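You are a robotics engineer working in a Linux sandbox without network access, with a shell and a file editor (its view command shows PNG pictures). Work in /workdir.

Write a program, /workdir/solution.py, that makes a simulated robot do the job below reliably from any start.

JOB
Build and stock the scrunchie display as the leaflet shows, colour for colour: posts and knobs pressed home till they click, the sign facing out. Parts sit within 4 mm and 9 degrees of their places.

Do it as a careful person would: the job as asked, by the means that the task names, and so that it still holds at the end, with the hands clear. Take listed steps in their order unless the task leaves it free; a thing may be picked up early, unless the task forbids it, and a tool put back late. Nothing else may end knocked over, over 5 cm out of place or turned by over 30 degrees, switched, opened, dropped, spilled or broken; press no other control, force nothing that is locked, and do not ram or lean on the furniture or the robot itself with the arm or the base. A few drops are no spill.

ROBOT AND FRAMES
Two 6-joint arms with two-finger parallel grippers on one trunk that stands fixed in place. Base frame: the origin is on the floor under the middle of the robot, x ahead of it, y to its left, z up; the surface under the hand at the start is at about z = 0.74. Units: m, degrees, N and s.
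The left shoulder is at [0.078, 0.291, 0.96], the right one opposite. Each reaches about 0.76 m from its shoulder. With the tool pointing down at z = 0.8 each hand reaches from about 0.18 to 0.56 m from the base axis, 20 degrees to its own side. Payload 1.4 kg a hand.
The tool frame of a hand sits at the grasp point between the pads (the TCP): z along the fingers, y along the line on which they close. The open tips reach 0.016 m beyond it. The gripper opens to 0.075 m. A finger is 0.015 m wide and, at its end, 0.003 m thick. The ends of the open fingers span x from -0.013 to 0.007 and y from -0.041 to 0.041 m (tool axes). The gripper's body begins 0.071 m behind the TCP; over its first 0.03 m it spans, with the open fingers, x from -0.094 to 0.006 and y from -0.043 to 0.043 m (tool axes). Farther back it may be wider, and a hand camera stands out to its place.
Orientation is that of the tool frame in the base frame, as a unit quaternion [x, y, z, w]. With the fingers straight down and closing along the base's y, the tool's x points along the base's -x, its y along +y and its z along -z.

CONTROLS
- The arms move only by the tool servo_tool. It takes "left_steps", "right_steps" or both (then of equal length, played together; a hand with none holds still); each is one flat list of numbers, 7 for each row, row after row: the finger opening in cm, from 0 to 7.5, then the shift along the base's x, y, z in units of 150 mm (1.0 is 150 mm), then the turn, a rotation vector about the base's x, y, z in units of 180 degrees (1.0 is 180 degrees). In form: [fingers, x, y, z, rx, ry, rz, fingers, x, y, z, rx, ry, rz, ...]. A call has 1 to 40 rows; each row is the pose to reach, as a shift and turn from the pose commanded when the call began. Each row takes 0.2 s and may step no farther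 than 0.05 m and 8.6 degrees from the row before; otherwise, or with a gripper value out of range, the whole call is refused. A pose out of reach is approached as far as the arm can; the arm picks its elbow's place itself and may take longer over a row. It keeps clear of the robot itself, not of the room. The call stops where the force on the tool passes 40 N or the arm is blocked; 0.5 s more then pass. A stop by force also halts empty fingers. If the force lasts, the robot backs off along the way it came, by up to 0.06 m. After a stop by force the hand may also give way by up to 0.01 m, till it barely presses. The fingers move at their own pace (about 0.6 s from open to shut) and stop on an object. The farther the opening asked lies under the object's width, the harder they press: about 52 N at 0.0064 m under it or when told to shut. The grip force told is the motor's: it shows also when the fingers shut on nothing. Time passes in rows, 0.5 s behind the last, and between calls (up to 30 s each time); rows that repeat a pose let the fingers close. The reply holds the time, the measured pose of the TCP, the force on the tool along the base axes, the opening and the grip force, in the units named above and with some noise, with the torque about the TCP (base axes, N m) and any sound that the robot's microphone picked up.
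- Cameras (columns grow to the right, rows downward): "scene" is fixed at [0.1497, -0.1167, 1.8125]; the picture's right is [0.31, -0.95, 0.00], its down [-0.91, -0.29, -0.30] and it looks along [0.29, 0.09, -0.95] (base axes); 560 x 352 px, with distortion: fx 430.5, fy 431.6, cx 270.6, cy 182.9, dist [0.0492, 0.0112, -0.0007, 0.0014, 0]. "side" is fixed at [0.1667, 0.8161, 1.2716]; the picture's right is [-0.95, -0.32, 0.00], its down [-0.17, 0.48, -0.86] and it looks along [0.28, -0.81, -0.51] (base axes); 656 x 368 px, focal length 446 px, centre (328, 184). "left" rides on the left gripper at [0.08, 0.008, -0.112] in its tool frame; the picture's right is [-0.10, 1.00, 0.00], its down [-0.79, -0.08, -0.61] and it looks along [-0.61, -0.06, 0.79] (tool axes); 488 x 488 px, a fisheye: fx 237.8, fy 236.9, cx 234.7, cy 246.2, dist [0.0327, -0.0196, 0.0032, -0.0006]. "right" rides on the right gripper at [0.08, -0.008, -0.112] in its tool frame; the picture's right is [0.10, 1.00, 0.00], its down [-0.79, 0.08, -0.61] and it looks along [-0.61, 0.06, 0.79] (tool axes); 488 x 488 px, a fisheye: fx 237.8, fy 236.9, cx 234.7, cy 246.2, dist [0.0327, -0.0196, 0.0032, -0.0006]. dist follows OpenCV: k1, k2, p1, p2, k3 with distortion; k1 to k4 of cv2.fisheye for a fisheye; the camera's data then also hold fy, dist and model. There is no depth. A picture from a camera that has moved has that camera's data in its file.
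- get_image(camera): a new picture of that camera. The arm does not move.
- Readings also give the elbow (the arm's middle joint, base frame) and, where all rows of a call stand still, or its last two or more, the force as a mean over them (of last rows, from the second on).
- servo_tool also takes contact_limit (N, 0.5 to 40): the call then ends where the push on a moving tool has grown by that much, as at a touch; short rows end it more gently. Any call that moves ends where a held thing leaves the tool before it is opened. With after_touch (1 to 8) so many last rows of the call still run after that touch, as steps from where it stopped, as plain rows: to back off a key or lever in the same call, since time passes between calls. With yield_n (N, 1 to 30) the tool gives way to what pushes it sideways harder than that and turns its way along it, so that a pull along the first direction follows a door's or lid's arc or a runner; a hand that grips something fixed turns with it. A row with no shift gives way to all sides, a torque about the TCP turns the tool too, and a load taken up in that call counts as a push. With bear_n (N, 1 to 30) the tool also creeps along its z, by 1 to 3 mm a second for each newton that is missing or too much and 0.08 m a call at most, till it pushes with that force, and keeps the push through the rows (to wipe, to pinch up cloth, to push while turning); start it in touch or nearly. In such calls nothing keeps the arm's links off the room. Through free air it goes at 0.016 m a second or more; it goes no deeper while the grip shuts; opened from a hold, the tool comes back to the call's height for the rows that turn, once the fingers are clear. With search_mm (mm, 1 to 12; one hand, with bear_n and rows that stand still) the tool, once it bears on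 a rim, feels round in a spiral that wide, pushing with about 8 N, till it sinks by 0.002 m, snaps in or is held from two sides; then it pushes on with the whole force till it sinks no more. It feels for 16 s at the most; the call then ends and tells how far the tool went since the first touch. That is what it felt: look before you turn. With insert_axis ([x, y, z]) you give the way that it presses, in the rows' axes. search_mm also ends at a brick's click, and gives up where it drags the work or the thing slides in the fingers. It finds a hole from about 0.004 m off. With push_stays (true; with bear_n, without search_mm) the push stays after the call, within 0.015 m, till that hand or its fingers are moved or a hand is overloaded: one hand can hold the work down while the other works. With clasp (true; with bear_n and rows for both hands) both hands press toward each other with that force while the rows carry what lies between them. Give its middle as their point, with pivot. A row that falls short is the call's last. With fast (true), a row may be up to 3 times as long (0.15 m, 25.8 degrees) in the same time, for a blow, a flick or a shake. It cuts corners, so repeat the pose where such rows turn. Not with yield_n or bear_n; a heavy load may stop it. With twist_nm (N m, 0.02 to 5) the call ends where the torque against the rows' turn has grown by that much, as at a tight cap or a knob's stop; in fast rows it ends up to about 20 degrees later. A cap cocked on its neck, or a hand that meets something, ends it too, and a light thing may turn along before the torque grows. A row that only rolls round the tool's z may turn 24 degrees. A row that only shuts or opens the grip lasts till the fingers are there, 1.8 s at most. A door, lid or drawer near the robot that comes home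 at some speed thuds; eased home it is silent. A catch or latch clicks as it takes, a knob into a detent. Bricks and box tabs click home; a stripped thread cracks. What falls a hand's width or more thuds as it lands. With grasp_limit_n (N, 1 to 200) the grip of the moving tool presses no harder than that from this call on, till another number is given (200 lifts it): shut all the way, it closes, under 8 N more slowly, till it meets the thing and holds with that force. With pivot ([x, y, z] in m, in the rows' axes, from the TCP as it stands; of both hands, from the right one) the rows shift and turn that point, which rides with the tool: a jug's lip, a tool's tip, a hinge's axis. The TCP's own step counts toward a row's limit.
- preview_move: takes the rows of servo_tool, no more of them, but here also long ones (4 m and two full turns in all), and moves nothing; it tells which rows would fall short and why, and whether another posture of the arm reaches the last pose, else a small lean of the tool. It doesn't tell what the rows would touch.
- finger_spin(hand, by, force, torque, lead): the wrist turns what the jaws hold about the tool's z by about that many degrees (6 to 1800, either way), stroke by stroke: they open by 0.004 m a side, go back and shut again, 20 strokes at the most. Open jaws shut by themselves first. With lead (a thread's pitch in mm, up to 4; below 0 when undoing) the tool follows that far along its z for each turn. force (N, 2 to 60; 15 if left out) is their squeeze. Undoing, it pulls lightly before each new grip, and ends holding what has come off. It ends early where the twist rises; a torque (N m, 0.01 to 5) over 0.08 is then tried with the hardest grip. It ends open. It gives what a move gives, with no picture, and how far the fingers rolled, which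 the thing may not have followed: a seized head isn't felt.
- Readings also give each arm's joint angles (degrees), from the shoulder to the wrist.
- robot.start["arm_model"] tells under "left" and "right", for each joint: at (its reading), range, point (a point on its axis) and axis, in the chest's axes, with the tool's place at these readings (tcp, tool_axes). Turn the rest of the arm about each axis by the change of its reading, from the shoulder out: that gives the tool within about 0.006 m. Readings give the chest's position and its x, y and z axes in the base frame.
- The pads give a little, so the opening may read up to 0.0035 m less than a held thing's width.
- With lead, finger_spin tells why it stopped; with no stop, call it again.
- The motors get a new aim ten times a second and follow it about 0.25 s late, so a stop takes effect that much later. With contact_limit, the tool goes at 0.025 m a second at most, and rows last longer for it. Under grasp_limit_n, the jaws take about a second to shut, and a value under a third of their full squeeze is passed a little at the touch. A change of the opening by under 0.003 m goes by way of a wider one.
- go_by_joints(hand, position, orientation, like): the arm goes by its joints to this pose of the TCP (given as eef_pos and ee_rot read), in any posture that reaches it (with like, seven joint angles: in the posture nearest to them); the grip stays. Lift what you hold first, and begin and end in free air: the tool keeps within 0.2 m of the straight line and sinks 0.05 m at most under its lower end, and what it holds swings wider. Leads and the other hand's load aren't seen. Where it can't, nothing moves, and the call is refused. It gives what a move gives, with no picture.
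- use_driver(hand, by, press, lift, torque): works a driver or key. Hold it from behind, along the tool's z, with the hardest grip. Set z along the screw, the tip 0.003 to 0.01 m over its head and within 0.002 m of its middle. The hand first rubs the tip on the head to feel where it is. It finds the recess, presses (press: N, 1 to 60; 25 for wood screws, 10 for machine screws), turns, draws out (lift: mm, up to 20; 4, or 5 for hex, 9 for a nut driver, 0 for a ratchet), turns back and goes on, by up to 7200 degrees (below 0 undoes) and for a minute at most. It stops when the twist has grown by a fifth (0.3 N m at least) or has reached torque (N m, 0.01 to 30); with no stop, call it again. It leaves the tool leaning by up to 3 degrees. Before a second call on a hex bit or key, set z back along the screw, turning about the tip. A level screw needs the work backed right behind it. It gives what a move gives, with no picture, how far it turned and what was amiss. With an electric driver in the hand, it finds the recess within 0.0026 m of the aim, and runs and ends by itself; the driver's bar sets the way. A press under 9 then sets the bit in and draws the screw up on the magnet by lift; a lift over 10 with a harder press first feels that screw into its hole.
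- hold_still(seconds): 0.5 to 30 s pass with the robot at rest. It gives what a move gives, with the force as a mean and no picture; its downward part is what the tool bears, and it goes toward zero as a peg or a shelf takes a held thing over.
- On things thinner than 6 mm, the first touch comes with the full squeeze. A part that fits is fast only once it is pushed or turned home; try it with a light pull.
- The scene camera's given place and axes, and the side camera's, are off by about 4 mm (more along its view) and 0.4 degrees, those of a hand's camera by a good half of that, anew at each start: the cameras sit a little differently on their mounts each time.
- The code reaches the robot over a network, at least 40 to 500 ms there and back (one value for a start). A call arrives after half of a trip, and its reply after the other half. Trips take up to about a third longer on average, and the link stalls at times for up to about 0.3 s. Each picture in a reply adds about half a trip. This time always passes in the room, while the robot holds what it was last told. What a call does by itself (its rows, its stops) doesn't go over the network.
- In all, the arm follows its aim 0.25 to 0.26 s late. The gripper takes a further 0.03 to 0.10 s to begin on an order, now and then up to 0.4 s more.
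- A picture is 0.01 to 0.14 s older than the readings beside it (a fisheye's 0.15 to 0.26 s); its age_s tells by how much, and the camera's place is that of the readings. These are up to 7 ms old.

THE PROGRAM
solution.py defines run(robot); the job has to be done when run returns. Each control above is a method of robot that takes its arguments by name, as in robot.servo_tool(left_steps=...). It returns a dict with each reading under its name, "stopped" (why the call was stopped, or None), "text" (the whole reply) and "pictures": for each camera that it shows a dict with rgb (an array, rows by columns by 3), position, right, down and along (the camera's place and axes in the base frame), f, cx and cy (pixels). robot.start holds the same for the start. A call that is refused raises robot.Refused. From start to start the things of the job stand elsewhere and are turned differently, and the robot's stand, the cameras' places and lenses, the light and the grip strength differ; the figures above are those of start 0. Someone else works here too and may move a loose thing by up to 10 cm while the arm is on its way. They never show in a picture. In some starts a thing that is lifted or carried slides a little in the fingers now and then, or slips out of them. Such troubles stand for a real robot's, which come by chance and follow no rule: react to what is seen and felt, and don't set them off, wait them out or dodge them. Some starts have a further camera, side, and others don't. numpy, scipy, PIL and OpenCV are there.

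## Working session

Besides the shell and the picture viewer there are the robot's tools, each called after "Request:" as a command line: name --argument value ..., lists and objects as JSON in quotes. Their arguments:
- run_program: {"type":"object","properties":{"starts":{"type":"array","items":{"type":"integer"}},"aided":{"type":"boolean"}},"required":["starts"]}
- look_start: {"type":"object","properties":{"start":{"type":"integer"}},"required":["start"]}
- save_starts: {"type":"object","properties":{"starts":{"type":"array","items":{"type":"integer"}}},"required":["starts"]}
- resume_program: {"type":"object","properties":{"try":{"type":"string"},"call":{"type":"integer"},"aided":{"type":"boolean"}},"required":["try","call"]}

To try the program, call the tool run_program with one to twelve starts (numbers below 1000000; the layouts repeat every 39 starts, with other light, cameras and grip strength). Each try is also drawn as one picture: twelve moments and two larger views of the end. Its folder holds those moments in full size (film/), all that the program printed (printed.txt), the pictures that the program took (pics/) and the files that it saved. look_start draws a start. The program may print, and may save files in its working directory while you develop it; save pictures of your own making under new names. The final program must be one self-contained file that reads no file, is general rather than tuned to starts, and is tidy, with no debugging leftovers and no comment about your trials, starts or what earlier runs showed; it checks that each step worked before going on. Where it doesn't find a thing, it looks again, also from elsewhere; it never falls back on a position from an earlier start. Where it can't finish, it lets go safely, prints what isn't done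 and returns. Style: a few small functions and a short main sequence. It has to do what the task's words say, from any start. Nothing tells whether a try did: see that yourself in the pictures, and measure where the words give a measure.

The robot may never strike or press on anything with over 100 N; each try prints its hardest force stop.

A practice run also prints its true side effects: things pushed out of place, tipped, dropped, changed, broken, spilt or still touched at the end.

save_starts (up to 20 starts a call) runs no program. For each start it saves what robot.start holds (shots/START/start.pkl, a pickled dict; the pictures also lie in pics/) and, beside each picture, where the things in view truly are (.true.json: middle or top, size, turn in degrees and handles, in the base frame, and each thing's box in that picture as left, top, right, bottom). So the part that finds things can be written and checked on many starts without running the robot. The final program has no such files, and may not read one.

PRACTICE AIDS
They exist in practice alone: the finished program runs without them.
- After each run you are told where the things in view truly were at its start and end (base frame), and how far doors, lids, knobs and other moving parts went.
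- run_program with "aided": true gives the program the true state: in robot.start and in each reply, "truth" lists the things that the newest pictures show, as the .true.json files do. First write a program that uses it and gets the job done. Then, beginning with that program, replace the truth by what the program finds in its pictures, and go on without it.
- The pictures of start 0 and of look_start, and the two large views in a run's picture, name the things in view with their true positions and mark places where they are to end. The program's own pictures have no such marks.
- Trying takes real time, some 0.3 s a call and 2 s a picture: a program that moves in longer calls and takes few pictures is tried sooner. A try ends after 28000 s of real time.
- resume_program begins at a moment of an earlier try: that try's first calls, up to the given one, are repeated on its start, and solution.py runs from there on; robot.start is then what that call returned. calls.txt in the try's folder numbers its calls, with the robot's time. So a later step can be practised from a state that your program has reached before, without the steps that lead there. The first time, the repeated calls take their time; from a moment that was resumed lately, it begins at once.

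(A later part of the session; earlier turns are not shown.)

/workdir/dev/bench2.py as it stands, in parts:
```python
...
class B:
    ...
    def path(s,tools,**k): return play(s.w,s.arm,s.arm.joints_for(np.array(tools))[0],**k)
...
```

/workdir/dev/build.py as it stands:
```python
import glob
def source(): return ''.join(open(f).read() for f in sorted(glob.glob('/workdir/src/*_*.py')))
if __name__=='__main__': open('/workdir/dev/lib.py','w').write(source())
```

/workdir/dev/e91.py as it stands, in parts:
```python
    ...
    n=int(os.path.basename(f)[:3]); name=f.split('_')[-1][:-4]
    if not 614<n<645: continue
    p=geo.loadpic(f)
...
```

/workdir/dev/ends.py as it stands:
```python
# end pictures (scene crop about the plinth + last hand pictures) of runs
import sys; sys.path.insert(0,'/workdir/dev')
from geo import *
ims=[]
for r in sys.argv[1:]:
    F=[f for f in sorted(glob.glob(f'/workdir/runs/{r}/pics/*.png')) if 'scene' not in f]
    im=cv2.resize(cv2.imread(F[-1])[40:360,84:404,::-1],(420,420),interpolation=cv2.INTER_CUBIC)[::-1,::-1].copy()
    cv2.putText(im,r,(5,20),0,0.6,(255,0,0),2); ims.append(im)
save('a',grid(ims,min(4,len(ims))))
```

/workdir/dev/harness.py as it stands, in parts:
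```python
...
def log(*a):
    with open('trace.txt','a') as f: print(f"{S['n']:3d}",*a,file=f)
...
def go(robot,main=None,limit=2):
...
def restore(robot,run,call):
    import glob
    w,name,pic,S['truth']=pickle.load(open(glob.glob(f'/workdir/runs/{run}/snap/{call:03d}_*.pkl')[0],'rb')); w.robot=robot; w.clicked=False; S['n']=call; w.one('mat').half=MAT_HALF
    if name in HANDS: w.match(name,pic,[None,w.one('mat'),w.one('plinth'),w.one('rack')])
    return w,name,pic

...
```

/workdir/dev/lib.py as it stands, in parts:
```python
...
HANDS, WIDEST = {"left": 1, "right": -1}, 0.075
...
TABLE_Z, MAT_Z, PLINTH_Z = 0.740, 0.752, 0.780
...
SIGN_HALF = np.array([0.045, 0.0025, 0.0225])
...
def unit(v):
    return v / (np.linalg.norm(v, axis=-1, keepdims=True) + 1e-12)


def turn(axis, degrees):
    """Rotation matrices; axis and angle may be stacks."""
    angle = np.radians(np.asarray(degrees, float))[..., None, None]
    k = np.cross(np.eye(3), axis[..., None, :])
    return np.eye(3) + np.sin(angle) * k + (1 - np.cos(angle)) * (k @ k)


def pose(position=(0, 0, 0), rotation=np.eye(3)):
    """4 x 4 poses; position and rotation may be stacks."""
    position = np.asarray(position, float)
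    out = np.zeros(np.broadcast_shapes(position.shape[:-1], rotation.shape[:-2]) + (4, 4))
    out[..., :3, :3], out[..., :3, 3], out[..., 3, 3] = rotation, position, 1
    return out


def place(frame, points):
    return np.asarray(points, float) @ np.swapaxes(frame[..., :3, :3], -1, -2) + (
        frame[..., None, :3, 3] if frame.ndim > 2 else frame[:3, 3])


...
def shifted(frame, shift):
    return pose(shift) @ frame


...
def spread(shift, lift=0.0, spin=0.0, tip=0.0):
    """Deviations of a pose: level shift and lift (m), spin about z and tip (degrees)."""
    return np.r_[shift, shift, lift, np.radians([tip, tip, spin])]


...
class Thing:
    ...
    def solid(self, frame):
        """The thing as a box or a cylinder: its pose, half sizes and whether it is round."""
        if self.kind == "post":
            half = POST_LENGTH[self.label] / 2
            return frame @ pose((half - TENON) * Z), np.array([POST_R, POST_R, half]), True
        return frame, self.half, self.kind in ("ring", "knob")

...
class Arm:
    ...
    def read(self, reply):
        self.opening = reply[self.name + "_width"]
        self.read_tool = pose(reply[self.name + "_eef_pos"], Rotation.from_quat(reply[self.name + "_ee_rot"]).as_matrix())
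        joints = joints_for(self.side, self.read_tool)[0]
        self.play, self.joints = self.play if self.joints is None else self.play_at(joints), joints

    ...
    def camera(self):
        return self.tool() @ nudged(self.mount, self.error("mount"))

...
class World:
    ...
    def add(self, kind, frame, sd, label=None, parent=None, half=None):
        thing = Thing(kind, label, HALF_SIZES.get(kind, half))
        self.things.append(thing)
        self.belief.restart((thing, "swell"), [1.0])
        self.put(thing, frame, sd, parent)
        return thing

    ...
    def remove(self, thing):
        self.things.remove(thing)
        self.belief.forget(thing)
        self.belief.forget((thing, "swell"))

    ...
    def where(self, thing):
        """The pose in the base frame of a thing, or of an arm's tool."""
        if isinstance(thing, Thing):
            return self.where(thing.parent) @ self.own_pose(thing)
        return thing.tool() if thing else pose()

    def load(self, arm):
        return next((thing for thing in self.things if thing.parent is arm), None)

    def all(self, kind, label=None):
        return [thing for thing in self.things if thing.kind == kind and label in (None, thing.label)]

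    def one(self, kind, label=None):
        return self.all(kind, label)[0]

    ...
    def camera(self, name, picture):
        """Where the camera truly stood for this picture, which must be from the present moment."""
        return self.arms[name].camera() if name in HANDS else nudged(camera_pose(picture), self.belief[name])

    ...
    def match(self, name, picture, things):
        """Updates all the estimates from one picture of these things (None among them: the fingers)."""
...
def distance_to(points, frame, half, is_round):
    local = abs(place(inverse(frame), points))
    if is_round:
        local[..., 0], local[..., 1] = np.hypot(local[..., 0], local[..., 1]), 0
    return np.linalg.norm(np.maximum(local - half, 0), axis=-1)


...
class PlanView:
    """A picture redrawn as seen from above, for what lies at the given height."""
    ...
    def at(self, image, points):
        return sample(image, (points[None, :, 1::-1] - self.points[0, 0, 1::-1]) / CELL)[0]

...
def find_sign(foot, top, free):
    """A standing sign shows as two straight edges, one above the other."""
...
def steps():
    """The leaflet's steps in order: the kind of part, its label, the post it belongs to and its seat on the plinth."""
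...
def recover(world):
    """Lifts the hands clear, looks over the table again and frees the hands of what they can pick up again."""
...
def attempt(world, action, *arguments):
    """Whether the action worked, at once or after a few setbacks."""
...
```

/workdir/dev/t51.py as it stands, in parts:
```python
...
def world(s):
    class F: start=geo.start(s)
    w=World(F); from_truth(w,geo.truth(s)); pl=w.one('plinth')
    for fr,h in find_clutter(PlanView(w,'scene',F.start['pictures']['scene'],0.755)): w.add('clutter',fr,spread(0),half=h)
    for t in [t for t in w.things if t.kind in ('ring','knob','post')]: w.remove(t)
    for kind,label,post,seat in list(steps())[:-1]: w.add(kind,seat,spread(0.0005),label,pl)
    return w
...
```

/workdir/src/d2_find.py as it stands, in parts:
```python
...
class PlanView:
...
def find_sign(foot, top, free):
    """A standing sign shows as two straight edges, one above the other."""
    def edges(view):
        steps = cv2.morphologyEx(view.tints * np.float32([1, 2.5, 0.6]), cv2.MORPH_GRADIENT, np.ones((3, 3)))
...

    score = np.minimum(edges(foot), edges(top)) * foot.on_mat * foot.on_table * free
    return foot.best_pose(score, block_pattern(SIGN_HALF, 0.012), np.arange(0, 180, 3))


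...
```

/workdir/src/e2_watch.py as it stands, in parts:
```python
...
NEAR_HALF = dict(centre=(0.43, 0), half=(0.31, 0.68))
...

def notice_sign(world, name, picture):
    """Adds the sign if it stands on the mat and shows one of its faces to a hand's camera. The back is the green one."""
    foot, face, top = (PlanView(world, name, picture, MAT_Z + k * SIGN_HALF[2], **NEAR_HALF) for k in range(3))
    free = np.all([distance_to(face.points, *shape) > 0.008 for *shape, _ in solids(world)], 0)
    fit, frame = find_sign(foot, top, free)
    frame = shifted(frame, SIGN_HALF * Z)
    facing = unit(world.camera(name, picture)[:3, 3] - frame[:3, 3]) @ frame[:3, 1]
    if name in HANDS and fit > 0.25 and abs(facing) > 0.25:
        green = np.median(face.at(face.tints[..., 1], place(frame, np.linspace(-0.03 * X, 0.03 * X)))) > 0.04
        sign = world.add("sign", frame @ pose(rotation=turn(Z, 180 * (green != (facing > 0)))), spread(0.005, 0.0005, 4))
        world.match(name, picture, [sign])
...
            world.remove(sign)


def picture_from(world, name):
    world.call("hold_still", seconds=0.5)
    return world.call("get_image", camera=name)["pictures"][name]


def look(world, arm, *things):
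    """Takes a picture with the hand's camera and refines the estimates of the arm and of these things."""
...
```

```bash
cd /workdir; export OMP_NUM_THREADS=1; python - <<'E'
p='src/e2_watch.py'; s=open(p).read()
a=s.index('def notice_sign'); b=s.index('def picture_from')
s=s[:a]+'''def notice_sign(world, name, picture):
    """Adds the sign if it stands on the mat and shows one of its faces to a hand's camera. The back is the green one."""
    if name not in HANDS:
        return
    eye = world.camera(name, picture)[:3, 3]
    foot, face, top = (PlanView(world, name, picture, MAT_Z + k * SIGN_HALF[2], **NEAR_HALF) for k in range(3))
    rays = np.linspace(foot.points, foot.points + 0.12 * (eye - foot.points), 4)
    free = np.all([distance_to(rays, *thing.solid(world.where(thing))) > 0.008
                   for thing in world.things if thing.kind in ("plinth", "rack", "holder")], (0, 1))
    fit, frame = find_sign(foot, top, free)
    frame = shifted(frame, SIGN_HALF * Z)
    facing = unit(eye - frame[:3, 3]) @ frame[:3, 1]
    if fit > 0.25 and abs(facing) > 0.25:
        green = np.median(face.at(face.tints[..., 1], place(frame, np.linspace(-0.03 * X, 0.03 * X)))) > 0.04
        sign = world.add("sign", frame @ pose(rotation=turn(Z, 180 * (green != (facing > 0)))), spread(0.005, 0.0005, 4))
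        world.match(name, picture, [sign])
        if sign.support < 0.7 or sign.in_view < 0.6:
            world.remove(sign)


'''+s[b:]
open(p,'w').write(s)
E
cd dev; python build.py; cd ..; sed -i 's/614<n<675/616<n<645/; s/614<n<645/616<n<645/' dev/e91.py; time timeout 200 python dev/e91.py; sed -n 545,556p runs/059_start287/calls.txt
```

```text
619 left fit 0.54 raw err [-13. -15.] -> ('none', (np.float64(0.43), np.float64(0.87))) 1.6
622 left fit 0.68 raw err [-5.  1.] -> ('sup 0.84 view 1.00', array([-4.717,  6.621, -0.137]), array([0.   , 0.   , 1.209])) 1.4
625 left fit 0.36 raw err [-17. 357.] -> ('none', None) 1.6
628 left fit 0.63 raw err [-7. -1.] -> ('sup 0.86 view 1.00', array([-7.583,  3.611, -0.084]), array([0.   , 0.   , 2.529])) 1.4
633 right fit 0.64 raw err [-7. -1.] -> ('none', None) 1.4
636 right fit 0.76 raw err [-1.  1.] -> ('none', None) 1.6
640 right fit 0.26 raw err [ 235. -543.] -> ('none', None) 1.6
643 right fit 0.44 raw err [ -19. -363.] -> ('none', None) 1.5
026_start14/snap/063_right.pkl fit 0.67 raw err [  -9.096 -162.116] -> ('none', (np.float64(0.61), np.float64(0.85))) 1.5
026_start14/snap/068_left.pkl fit 0.47 raw err [-18.419 -11.784] -> ('none', (np.float64(0.64), np.float64(1.0))) 1.3
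026_start29/snap/060_right.pkl fit 0.71 raw err [ 2.252 -2.09 ] -> ('sup 0.86 view 1.00', array([ 0.062, -0.873,  1.126]), array([ 0.34 , -0.202, -0.131])) 1.3
026_start29/snap/065_left.pkl fit 0.33 raw err [-80.898   4.366] -> ('none', (np.float64(0.36), np.float64(0.77))) 1.2
029_start35/snap/513_right.pkl fit 0.63 raw err [-1.573 -2.028] -> ('sup 0.87 view 1.00', array([-2.82 , -0.824,  3.351]), array([-0.462,  0.136, -0.911])) 1.3
029_start35/snap/516_right.pkl fit 0.65 raw err [-2.348 -2.282] -> ('sup 0.87 view 1.00', array([-4.909, -1.431,  0.236]), array([-0.462,  0.135, -0.59 ])) 1.3
033_start25/snap/061_right.pkl fit 0.45 raw err [ 45.007 -71.167] -> ('none', (np.float64(0.4), np.float64(0.91))) 1.5
033_start25/snap/066_left.pkl fit 0.50 raw err [-0.96   3.326] -> ('sup 0.85 view 1.00', array([-0.426,  0.805,  0.252]), array([-0.223,  0.391,  0.236])) 1.3
033_start64/snap/060_right.pkl fit 0.41 raw err [-2.952 -6.521] -> ('sup 0.82 view 1.00', array([-2.259, -2.7  ,  1.138]), array([-1.134,  0.306, -1.25 ])) 1.3
033_start64/snap/065_left.pkl fit 0.52 raw err [-0.842  2.185] -> ('sup 0.82 view 1.00', array([-1.011,  0.67 ,  1.016]), array([-1.14 ,  0.282,  0.128])) 1.6
039_start119/snap/529_right.pkl fit 0.38 raw err [-18.55   27.241] -> ('none', None) 1.3
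039_start119/snap/532_right.pkl fit 0.37 raw err [-3.32  -3.237] -> ('sup 0.84 view 1.00', array([-0.312, -0.439,  1.226]), array([ 1.456, -0.214,  1.398])) 1.3
040_start87/snap/506_right.pkl fit 0.65 raw err [-2.105 -1.375] -> ('sup 0.86 view 1.00', array([-3.382, -0.679,  2.783]), array([ 0.177,  0.046, -0.033])) 1.3
040_start87/snap/512_left.pkl fit 0.71 raw err [-0.43   2.123] -> ('sup 0.80 view 0.98', array([-1.618,  1.15 , -0.033]), array([ 0.178,  0.044, -2.358])) 1.3
046_start185/snap/587_right.pkl fit 0.56 raw err [ -46.82  -121.694] -> ('none', None) 1.3
046_start185/snap/592_left.pkl fit 0.39 raw err [-39.013 146.361] -> ('sup 0.77 view 0.73', array([-45.288, 151.187,   0.15 ]), array([ 0.226, -0.276, 59.041])) 1.3
047_start146/snap/282_right.pkl fit 0.32 raw err [-125.953 -149.885] -> ('none', (np.float64(0.39), np.float64(0.52))) 1.3
047_start146/snap/288_left.pkl fit 0.67 raw err [-2.981 -1.364] -> ('sup 0.83 view 1.00', array([-1.164,  0.652,  0.71 ]), array([ 0.191, -1.446, -1.507])) 1.9
545 1011.2 s servo_tool
546 1012.4 s servo_tool
547 1013.6 s hold_still
548 1013.9 s get_image
549 1019.4 s servo_tool
550 1023.7 s servo_tool
551 1025.0 s servo_tool
552 1026.4 s servo_tool
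553 1028.0 s servo_tool
554 1031.8 s servo_tool
555 1035.6 s servo_tool
556 1036.8 s hold_still
real	0m42.107s
user	0m40.270s
sys	0m2.096s
```

```bash
cd /workdir; export OMP_NUM_THREADS=1; python - <<'E'
p='src/d2_find.py'; s=open(p).read()
s=s.replace("score = np.minimum(edges(foot), edges(top)) * foot.on_mat * foot.on_table * free","score = np.minimum(edges(foot), edges(top)) * free * cv2.erode(np.float32(foot.on_mat & foot.on_table), np.ones((13, 13)))")
open(p,'w').write(s)
E
cd dev; python build.py; cd ..; sed -i 's/616<n<645/621<n<623/' dev/e91.py; timeout 200 python dev/e91.py | cut -c1-170
cat > solution.py <<'E'
import sys; sys.path.insert(0,'/workdir/dev')
import harness, lib
from harness import *
def main(r):
    w,name,pic=restore(r,'059_start287',604)
    for arm in w.arms.values(): arm.read(r.start)
    arm=w.arms['right']; arm.command=arm.read_tool; log('at drop', w.where(w.load(arm))[:3,3], arm.opening)
    lib.recover(w)
    print(lib.attempt(w,lib.fit,*list(lib.steps())[-1])); lib.attempt(w,lib.withdraw)
def run(robot):
    harness.go(robot,main,4)
E
```

```text
622 left fit 0.68 raw err [-5.  1.] -> ('sup 0.83 view 1.00', array([-4.893,  6.811, -0.111]), array([0.   , 0.   , 1.231])) 1.4
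026_start14/snap/063_right.pkl fit 0.67 raw err [  -9.096 -162.116] -> ('none', (np.float64(0.61), np.float64(0.85))) 1.3
026_start14/snap/068_left.pkl fit 0.28 raw err [  51.581 -121.784] -> ('none', (np.float64(0.23), np.float64(0.13))) 1.5
026_start29/snap/060_right.pkl fit 0.71 raw err [ 2.252 -2.09 ] -> ('sup 0.86 view 1.00', array([ 0.062, -0.873,  1.126]), array([ 0.34 , -0.202, -0.131])) 1.5
026_start29/snap/065_left.pkl fit 0.35 raw err [-76.898   4.366] -> ('none', (np.float64(0.36), np.float64(0.56))) 1.3
029_start35/snap/513_right.pkl fit 0.63 raw err [-1.573 -2.028] -> ('sup 0.87 view 1.00', array([-2.82 , -0.824,  3.351]), array([-0.462,  0.136, -0.911])) 1.5
029_start35/snap/516_right.pkl fit 0.65 raw err [-2.348 -2.282] -> ('sup 0.87 view 1.00', array([-4.909, -1.431,  0.236]), array([-0.462,  0.135, -0.59 ])) 1.6
033_start25/snap/061_right.pkl fit 0.37 raw err [  9.007 -61.167] -> ('none', (np.float64(0.39), np.float64(1.0))) 1.3
033_start25/snap/066_left.pkl fit 0.50 raw err [-0.96   3.326] -> ('sup 0.85 view 1.00', array([-0.426,  0.805,  0.252]), array([-0.223,  0.391,  0.236])) 1.4
033_start64/snap/060_right.pkl fit 0.39 raw err [ 11.048 -64.521] -> ('none', (np.float64(0.41), np.float64(1.0))) 1.3
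033_start64/snap/065_left.pkl fit 0.52 raw err [-0.842  2.185] -> ('sup 0.82 view 1.00', array([-1.011,  0.67 ,  1.016]), array([-1.14 ,  0.282,  0.128])) 1.4
039_start119/snap/529_right.pkl fit 0.30 raw err [-2.55  -4.759] -> ('sup 0.84 view 1.00', array([ 1.849,  1.35 , -1.758]), array([ 1.456, -0.217,  1.187])) 1.3
039_start119/snap/532_right.pkl fit 0.34 raw err [ -3.32  -21.237] -> ('sup 0.83 view 1.00', array([-0.796, -2.306,  1.359]), array([ 1.455, -0.222,  0.711])) 1.2
040_start87/snap/506_right.pkl fit 0.58 raw err [-6.105 -7.375] -> ('sup 0.86 view 1.00', array([-4.057, -1.195,  2.842]), array([ 0.177,  0.045, -0.255])) 1.3
040_start87/snap/512_left.pkl fit 0.71 raw err [-0.43   2.123] -> ('sup 0.80 view 0.98', array([-1.618,  1.15 , -0.033]), array([ 0.178,  0.044, -2.358])) 1.2
046_start185/snap/587_right.pkl fit 0.27 raw err [117.18   52.306] -> ('none', (np.float64(0.0), np.float64(0.0))) 1.2
046_start185/snap/592_left.pkl fit 0.28 raw err [118.987  26.361] -> ('none', (np.float64(0.0), np.float64(0.0))) 1.2
047_start146/snap/282_right.pkl fit 0.37 raw err [-123.953 -147.885] -> ('none', None) 1.1
047_start146/snap/288_left.pkl fit 0.67 raw err [-2.981 -1.364] -> ('sup 0.83 view 1.00', array([-1.164,  0.652,  0.71 ]), array([ 0.191, -1.446, -1.507])) 1.3
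```

Request:
resume_program --try "059_start287" --call 550

```text
start 287: the program ran to its end; ended at 1179 s after 61 calls; force stops 0; side effects: none; picture: runs/061_start287/film.png
truly, at the start (base frame, m): display plinth middle [0.48, 0.004, 0.766], turned 92.0 degrees; pink sample scrunchie middle [0.545, 0.409, 0.756], turned 90.0 degrees; green sample scrunchie middle [0.308, 0.009, 0.762], turned 174.0 degrees; green sample scrunchie middle [0.413, 0.396, 0.76], turned -55.0 degrees; cream sample scrunchie middle [0.289, -0.296, 0.762], turned 171.0 degrees; pink sample scrunchie middle [0.541, 0.25, 0.762], turned -177.0 degrees; gold sample scrunchie middle [0.301, -0.143, 0.762], turned -60.0 degrees; gold sample scrunchie middle [0.33, 0.095, 0.762], turned -94.0 degrees; green sample scrunchie middle [0.551, -0.29, 0.762], turned 149.0 degrees; cream sample scrunchie middle [0.282, 0.217, 0.762], turned -100.0 degrees; name sign middle [0.567, -0.095, 0.778], turned -90.0 degrees; short post middle [0.567, 0.07, 0.79], turned -90.0 degrees; post knob middle [0.367, -0.308, 0.764], turned -44.0 degrees; tall post middle [0.567, 0.01, 0.81], turned -90.0 degrees; post knob middle [0.438, -0.314, 0.764], turned -160.0 degrees; medium post middle [0.567, 0.13, 0.8], turned -90.0 degrees
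truly, at the end (base frame, m): display plinth middle [0.48, 0.004, 0.766], turned 92.0 degrees; pink sample scrunchie middle [0.467, -0.076, 0.79], turned -8.0 degrees; green sample scrunchie middle [0.464, 0.003, 0.79], turned 164.0 degrees; green sample scrunchie middle [0.463, 0.083, 0.809], turned -153.0 degrees; cream sample scrunchie middle [0.461, 0.083, 0.829], turned 159.0 degrees; pink sample scrunchie middle [0.464, 0.004, 0.829], turned 153.0 degrees; gold sample scrunchie middle [0.463, 0.003, 0.848], turned -62.0 degrees; gold sample scrunchie middle [0.461, 0.084, 0.79], turned -62.0 degrees; green sample scrunchie middle [0.468, -0.076, 0.809], turned -138.0 degrees; cream sample scrunchie middle [0.465, 0.004, 0.809], turned -128.0 degrees; name sign middle [0.517, 0.005, 0.792], turned 92.0 degrees; short post middle [0.467, -0.077, 0.798], turned -117.0 degrees; post knob middle [0.467, -0.077, 0.837], turned -4.0 degrees; tall post middle [0.464, 0.003, 0.818], turned -96.0 degrees; post knob middle [0.464, 0.003, 0.877], turned -119.0 degrees; medium post middle [0.462, 0.083, 0.808], turned -99.0 degrees
True
calls 665 real 2001
```

```bash
cd /workdir; python - <<'E'
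p='src/d2_find.py'; s=open(p).read()
s=s.replace("""    score = np.minimum(edges(foot), edges(top)) * free * cv2.erode(np.float32(foot.on_mat & foot.on_table), np.ones((13, 13)))
""","""    inland = cv2.erode(np.float32(foot.on_mat & foot.on_table), np.ones((13, 13)))
    score = np.minimum(edges(foot), edges(top)) * free * inland
""")
open(p,'w').write(s)
E
cd dev; python build.py; cp lib.py ../solution.py; cd ..; cp solution.py bak/sol_v4.py; diff bak/sol_059.py solution.py; python -c "import ast;ast.parse(open('solution.py').read())"; grep -n "open(\|import \|/workdir\|truth" solution.py; OMP_NUM_THREADS=1 timeout 20 python -u dev/e91.py | head -1
```

```text
987a988,998
> def find_sign(foot, top, free):
>     """A standing sign shows as two straight edges, one above the other."""
>     def edges(view):
>         steps = cv2.morphologyEx(view.tints * np.float32([1, 2.5, 0.6]), cv2.MORPH_GRADIENT, np.ones((3, 3)))
>         return ramp(np.linalg.norm(steps, axis=-1), 0.05, 0.16) * view.shows
> 
>     inland = cv2.erode(np.float32(foot.on_mat & foot.on_table), np.ones((13, 13)))
>     score = np.minimum(edges(foot), edges(top)) * free * inland
>     return foot.best_pose(score, block_pattern(SIGN_HALF, 0.012), np.arange(0, 180, 3))
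> 
> 
1221a1233,1252
> def notice_sign(world, name, picture):
>     """Adds the sign if it stands on the mat and shows one of its faces to a hand's camera. The back is the green one."""
>     if name not in HANDS:
>         return
>     eye = world.camera(name, picture)[:3, 3]
>     foot, face, top = (PlanView(world, name, picture, MAT_Z + k * SIGN_HALF[2], **NEAR_HALF) for k in range(3))
>     rays = np.linspace(foot.points, foot.points + 0.12 * (eye - foot.points), 4)
>     free = np.all([distance_to(rays, *thing.solid(world.where(thing))) > 0.008
>                    for thing in world.things if thing.kind in ("plinth", "rack", "holder")], (0, 1))
>     fit, frame = find_sign(foot, top, free)
>     frame = shifted(frame, SIGN_HALF * Z)
>     facing = unit(eye - frame[:3, 3]) @ frame[:3, 1]
>     if fit > 0.25 and abs(facing) > 0.25:
>         green = np.median(face.at(face.tints[..., 1], place(frame, np.linspace(-0.03 * X, 0.03 * X)))) > 0.04
>         sign = world.add("sign", frame @ pose(rotation=turn(Z, 180 * (green != (facing > 0)))), spread(0.005, 0.0005, 4))
>         world.match(name, picture, [sign])
>         if sign.support < 0.7 or sign.in_view < 0.6:
>             world.remove(sign)
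> 
> 
1479c1510
<         if part in loose_parts(world):
---
>         if not part.parent and planned[2, 3] < PLINTH_Z:
1671c1702
<         notice(world, *view)
---
>         (notice_sign if kind == "sign" else notice)(world, *view)
6:import re
7:from collections import namedtuple
8:from itertools import permutations, product
10:import cv2
11:import numpy as np
12:from scipy.ndimage import gaussian_filter1d
13:from scipy.spatial.transform import Rotation
622 left fit 0.68 raw err [-5.  1.] -> ('sup 0.83 view 1.00', array([-4.893,  6.811, -0.111]), array([0.   , 0.   , 1.231])) 2.0
Traceback (most recent call last):
  File "/workdir/dev/e91.py", line 30, in <module>
    trial(w,name,pic,true,f)
    ~~~~~^^^^^^^^^^^^^^^^^^^
  File "/workdir/dev/e91.py", line 14, in trial
    print(tag,f'fit {fit:.2f} raw err',(fr-true)[:2,3]*1000,'->',(f'sup {s[0].support:.2f} view {s[0].in_view:.2f}',(w.where(s[0])-true)[:3,3]*1000,np.degrees(twist_between(true,w.where(s[0]))[3:])) if s else ('none',last.get('rm')),round(time.time()-t,1))
    ~~~~~^^^^^^^^^^^^^^^^^^^^^^^^^^^^^^^^^^^^^^^^^^^^^^^^^^^^^^^^^^^^^^^^^^^^^^^^^^^^^^^^^^^^^^^^^^^^^^^^^^^^^^^^^^^^^^^^^^^^^^^^^^^^^^^^^^^^^^^^^^^^^^^^^^^^^^^^^^^^^^^^^^^^^^^^^^^^^^^^^^^^^^^^^^^^^^^^^^^^^^^^^^^^^^^^^^^^^^^^^^^^^^^^^^^^^^^^^^^^^^^^^^^^^^^
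BrokenPipeError: [Errno 32] Broken pipe
```

Request:
run_program --starts '[277,281,298,326]'

```text
start 277: the program ran to its end; ended at 986 s after 561 calls; force stops 0; side effects: none; picture: runs/062_start277/film.png
truly, at the start (base frame, m): display plinth middle [0.401, 0.073, 0.766], turned -91.0 degrees; pink sample scrunchie middle [0.357, 0.423, 0.753], turned -177.0 degrees; green sample scrunchie middle [0.275, -0.03, 0.762], turned 101.0 degrees; green sample scrunchie middle [0.585, 0.396, 0.762], turned 52.0 degrees; cream sample scrunchie middle [0.615, -0.236, 0.762], turned 44.0 degrees; pink sample scrunchie middle [0.466, 0.332, 0.762], turned -65.0 degrees; gold sample scrunchie middle [0.524, -0.13, 0.762], turned 172.0 degrees; gold sample scrunchie middle [0.291, 0.239, 0.762], turned 129.0 degrees; green sample scrunchie middle [0.447, -0.334, 0.758], turned -4.0 degrees; cream sample scrunchie middle [0.284, 0.096, 0.762], turned -112.0 degrees; name sign middle [0.57, -0.087, 0.778], turned -90.0 degrees; short post middle [0.569, 0.078, 0.79], turned -90.0 degrees; post knob middle [0.342, -0.375, 0.752], turned 99.0 degrees; tall post middle [0.569, 0.018, 0.81], turned -90.0 degrees; post knob middle [0.546, -0.217, 0.764], turned 160.0 degrees; medium post middle [0.568, 0.138, 0.8], turned -90.0 degrees
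truly, at the end (base frame, m): display plinth middle [0.401, 0.073, 0.766], turned -91.0 degrees; pink sample scrunchie middle [0.419, 0.153, 0.79], turned 95.0 degrees; green sample scrunchie middle [0.417, 0.073, 0.79], turned 133.0 degrees; green sample scrunchie middle [0.419, 0.153, 0.809], turned -20.0 degrees; cream sample scrunchie middle [0.415, -0.008, 0.829], turned 63.0 degrees; pink sample scrunchie middle [0.417, 0.074, 0.829], turned -97.0 degrees; gold sample scrunchie middle [0.417, 0.072, 0.848], turned -160.0 degrees; gold sample scrunchie middle [0.417, -0.007, 0.79], turned 139.0 degrees; green sample scrunchie middle [0.415, -0.008, 0.809], turned 164.0 degrees; cream sample scrunchie middle [0.416, 0.074, 0.809], turned -103.0 degrees; name sign middle [0.364, 0.073, 0.792], turned -91.0 degrees; short post middle [0.418, 0.153, 0.798], turned -100.0 degrees; post knob middle [0.417, 0.073, 0.877], turned 176.0 degrees; tall post middle [0.417, 0.073, 0.818], turned -91.0 degrees; post knob middle [0.416, -0.007, 0.857], turned -171.0 degrees; medium post middle [0.416, -0.007, 0.808], turned -91.0 degrees
Setback: the ring is not where it was

start 281: the program ran to its end; ended at 1143 s after 570 calls; force stops 0; side effects: none; picture: runs/062_start281/film.png
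truly, at the start (base frame, m): display plinth middle [0.383, 0.068, 0.766], turned -90.0 degrees; pink sample scrunchie middle [0.488, 0.48, 0.75], turned -49.0 degrees; green sample scrunchie middle [0.236, -0.039, 0.762], turned -4.0 degrees; green sample scrunchie middle [0.28, 0.402, 0.762], turned 146.0 degrees; cream sample scrunchie middle [0.313, -0.255, 0.762], turned 143.0 degrees; pink sample scrunchie middle [0.411, 0.342, 0.762], turned -1.0 degrees; gold sample scrunchie middle [0.378, -0.126, 0.762], turned 129.0 degrees; gold sample scrunchie middle [0.33, 0.308, 0.762], turned 76.0 degrees; green sample scrunchie middle [0.494, -0.241, 0.762], turned -54.0 degrees; cream sample scrunchie middle [0.381, 0.414, 0.762], turned -171.0 degrees; name sign middle [0.517, -0.045, 0.778], turned -90.0 degrees; short post middle [0.517, 0.12, 0.79], turned -90.0 degrees; post knob middle [0.394, -0.248, 0.764], turned 1.0 degrees; tall post middle [0.517, 0.06, 0.81], turned -90.0 degrees; post knob middle [0.247, 0.037, 0.764], turned -109.0 degrees; medium post middle [0.517, 0.18, 0.8], turned -90.0 degrees
truly, at the end (base frame, m): display plinth middle [0.383, 0.068, 0.766], turned -90.0 degrees; pink sample scrunchie middle [0.399, 0.069, 0.829], turned -122.0 degrees; green sample scrunchie middle [0.399, 0.148, 0.809], turned 74.0 degrees; green sample scrunchie middle [0.399, 0.068, 0.79], turned 55.0 degrees; cream sample scrunchie middle [0.4, -0.011, 0.829], turned 143.0 degrees; pink sample scrunchie middle [0.399, 0.147, 0.79], turned 19.0 degrees; gold sample scrunchie middle [0.398, 0.068, 0.848], turned 148.0 degrees; gold sample scrunchie middle [0.4, -0.012, 0.79], turned 26.0 degrees; green sample scrunchie middle [0.399, -0.012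, 0.809], turned 26.0 degrees; cream sample scrunchie middle [0.398, 0.068, 0.809], turned 159.0 degrees; name sign middle [0.346, 0.069, 0.792], turned -90.0 degrees; short post middle [0.4, 0.148, 0.798], turned -100.0 degrees; post knob middle [0.399, -0.012, 0.857], turned 31.0 degrees; tall post middle [0.399, 0.068, 0.818], turned -102.0 degrees; post knob middle [0.4, 0.148, 0.837], turned -59.0 degrees; medium post middle [0.399, -0.012, 0.808], turned -110.0 degrees
Setback: things have moved about the ring

start 298: the program ran to its end; ended at 979 s after 591 calls; force stops 0; side effects: none; picture: runs/062_start298/film.png
truly, at the start (base frame, m): display plinth middle [0.524, 0.107, 0.766], turned -89.0 degrees; pink sample scrunchie middle [0.332, 0.29, 0.762], turned 176.0 degrees; green sample scrunchie middle [0.339, 0.033, 0.762], turned -8.0 degrees; green sample scrunchie middle [0.48, 0.469, 0.75], turned -62.0 degrees; cream sample scrunchie middle [0.328, -0.191, 0.762], turned -20.0 degrees; pink sample scrunchie middle [0.644, 0.374, 0.762], turned 20.0 degrees; gold sample scrunchie middle [0.317, -0.111, 0.762], turned -97.0 degrees; gold sample scrunchie middle [0.393, 0.114, 0.762], turned -157.0 degrees; green sample scrunchie middle [0.629, -0.14, 0.762], turned 28.0 degrees; cream sample scrunchie middle [0.441, 0.277, 0.762], turned -90.0 degrees; name sign middle [0.617, -0.045, 0.778], turned -90.0 degrees; short post middle [0.617, 0.12, 0.79], turned -90.0 degrees; post knob middle [0.435, -0.017, 0.764], turned 157.0 degrees; tall post middle [0.617, 0.06, 0.81], turned -90.0 degrees; post knob middle [0.619, -0.23, 0.764], turned 30.0 degrees; medium post middle [0.617, 0.18, 0.8], turned -90.0 degrees
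truly, at the end (base frame, m): display plinth middle [0.524, 0.107, 0.766], turned -89.0 degrees; pink sample scrunchie middle [0.54, 0.187, 0.79], turned 179.0 degrees; green sample scrunchie middle [0.54, 0.188, 0.809], turned 24.0 degrees; green sample scrunchie middle [0.541, 0.106, 0.79], turned -167.0 degrees; cream sample scrunchie middle [0.541, 0.107, 0.809], turned 30.0 degrees; pink sample scrunchie middle [0.54, 0.108, 0.829], turned -9.0 degrees; gold sample scrunchie middle [0.542, 0.027, 0.79], turned -42.0 degrees; gold sample scrunchie middle [0.541, 0.108, 0.848], turned -147.0 degrees; green sample scrunchie middle [0.542, 0.027, 0.809], turned 30.0 degrees; cream sample scrunchie middle [0.542, 0.027, 0.829], turned -99.0 degrees; name sign middle [0.487, 0.107, 0.792], turned -89.0 degrees; short post middle [0.539, 0.187, 0.798], turned -89.0 degrees; post knob middle [0.539, 0.187, 0.837], turned 138.0 degrees; tall post middle [0.54, 0.107, 0.818], turned -90.0 degrees; post knob middle [0.541, 0.027, 0.857], turned 51.0 degrees; medium post middle [0.541, 0.027, 0.808], turned -108.0 degrees
Setback: the sign is not where it was

start 326: the program ran to its end; ended at 1411 s after 725 calls; force stops 0; side effects: none; picture: runs/062_start326/film.png
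truly, at the start (base frame, m): display plinth middle [0.48, 0.004, 0.766], turned 92.0 degrees; pink sample scrunchie middle [0.545, 0.409, 0.756], turned 90.0 degrees; green sample scrunchie middle [0.308, 0.009, 0.762], turned 174.0 degrees; green sample scrunchie middle [0.413, 0.396, 0.76], turned -55.0 degrees; cream sample scrunchie middle [0.289, -0.296, 0.762], turned 171.0 degrees; pink sample scrunchie middle [0.541, 0.25, 0.762], turned -177.0 degrees; gold sample scrunchie middle [0.301, -0.143, 0.762], turned -60.0 degrees; gold sample scrunchie middle [0.33, 0.095, 0.762], turned -94.0 degrees; green sample scrunchie middle [0.551, -0.29, 0.762], turned 149.0 degrees; cream sample scrunchie middle [0.282, 0.217, 0.762], turned -100.0 degrees; name sign middle [0.567, -0.095, 0.778], turned -90.0 degrees; short post middle [0.567, 0.07, 0.79], turned -90.0 degrees; post knob middle [0.367, -0.308, 0.764], turned -44.0 degrees; tall post middle [0.567, 0.01, 0.81], turned -90.0 degrees; post knob middle [0.438, -0.314, 0.764], turned -160.0 degrees; medium post middle [0.567, 0.13, 0.8], turned -90.0 degrees
truly, at the end (base frame, m): display plinth middle [0.48, 0.004, 0.766], turned 92.0 degrees; pink sample scrunchie middle [0.466, -0.076, 0.79], turned -9.0 degrees; green sample scrunchie middle [0.464, 0.003, 0.79], turned 165.0 degrees; green sample scrunchie middle [0.46, 0.083, 0.809], turned -152.0 degrees; cream sample scrunchie middle [0.462, 0.082, 0.829], turned 162.0 degrees; pink sample scrunchie middle [0.463, 0.004, 0.829], turned 145.0 degrees; gold sample scrunchie middle [0.465, 0.003, 0.848], turned -68.0 degrees; gold sample scrunchie middle [0.461, 0.084, 0.79], turned -63.0 degrees; green sample scrunchie middle [0.466, -0.077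, 0.809], turned 154.0 degrees; cream sample scrunchie middle [0.464, 0.003, 0.809], turned -129.0 degrees; name sign middle [0.517, 0.006, 0.792], turned 92.0 degrees; short post middle [0.467, -0.077, 0.798], turned -116.0 degrees; post knob middle [0.467, -0.077, 0.837], turned -34.0 degrees; tall post middle [0.464, 0.003, 0.818], turned -96.0 degrees; post knob middle [0.464, 0.003, 0.877], turned -118.0 degrees; medium post middle [0.461, 0.083, 0.808], turned -99.0 degrees
Setback: the sign is not down in its place
Setback: the sign is not down in its place
```

```bash
cd /workdir; cmp solution.py bak/sol_v4.py && echo same; OMP_NUM_THREADS=1 timeout 15 python dev/ends.py 062_start277 062_start281 062_start298 062_start326
```

```text
same
```

View /workdir/tmp/a.png

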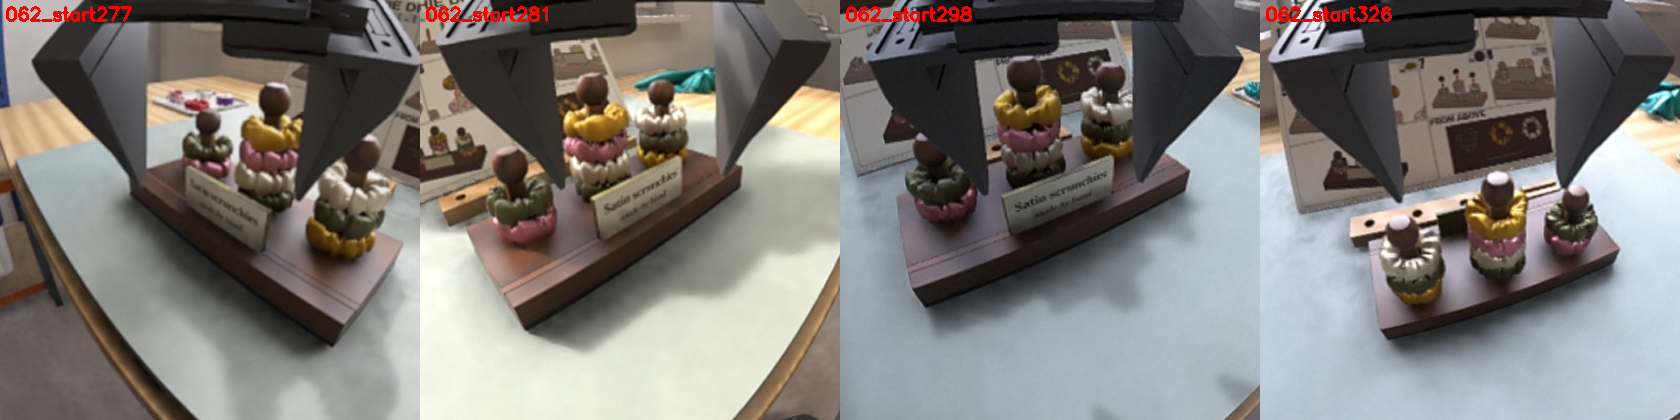

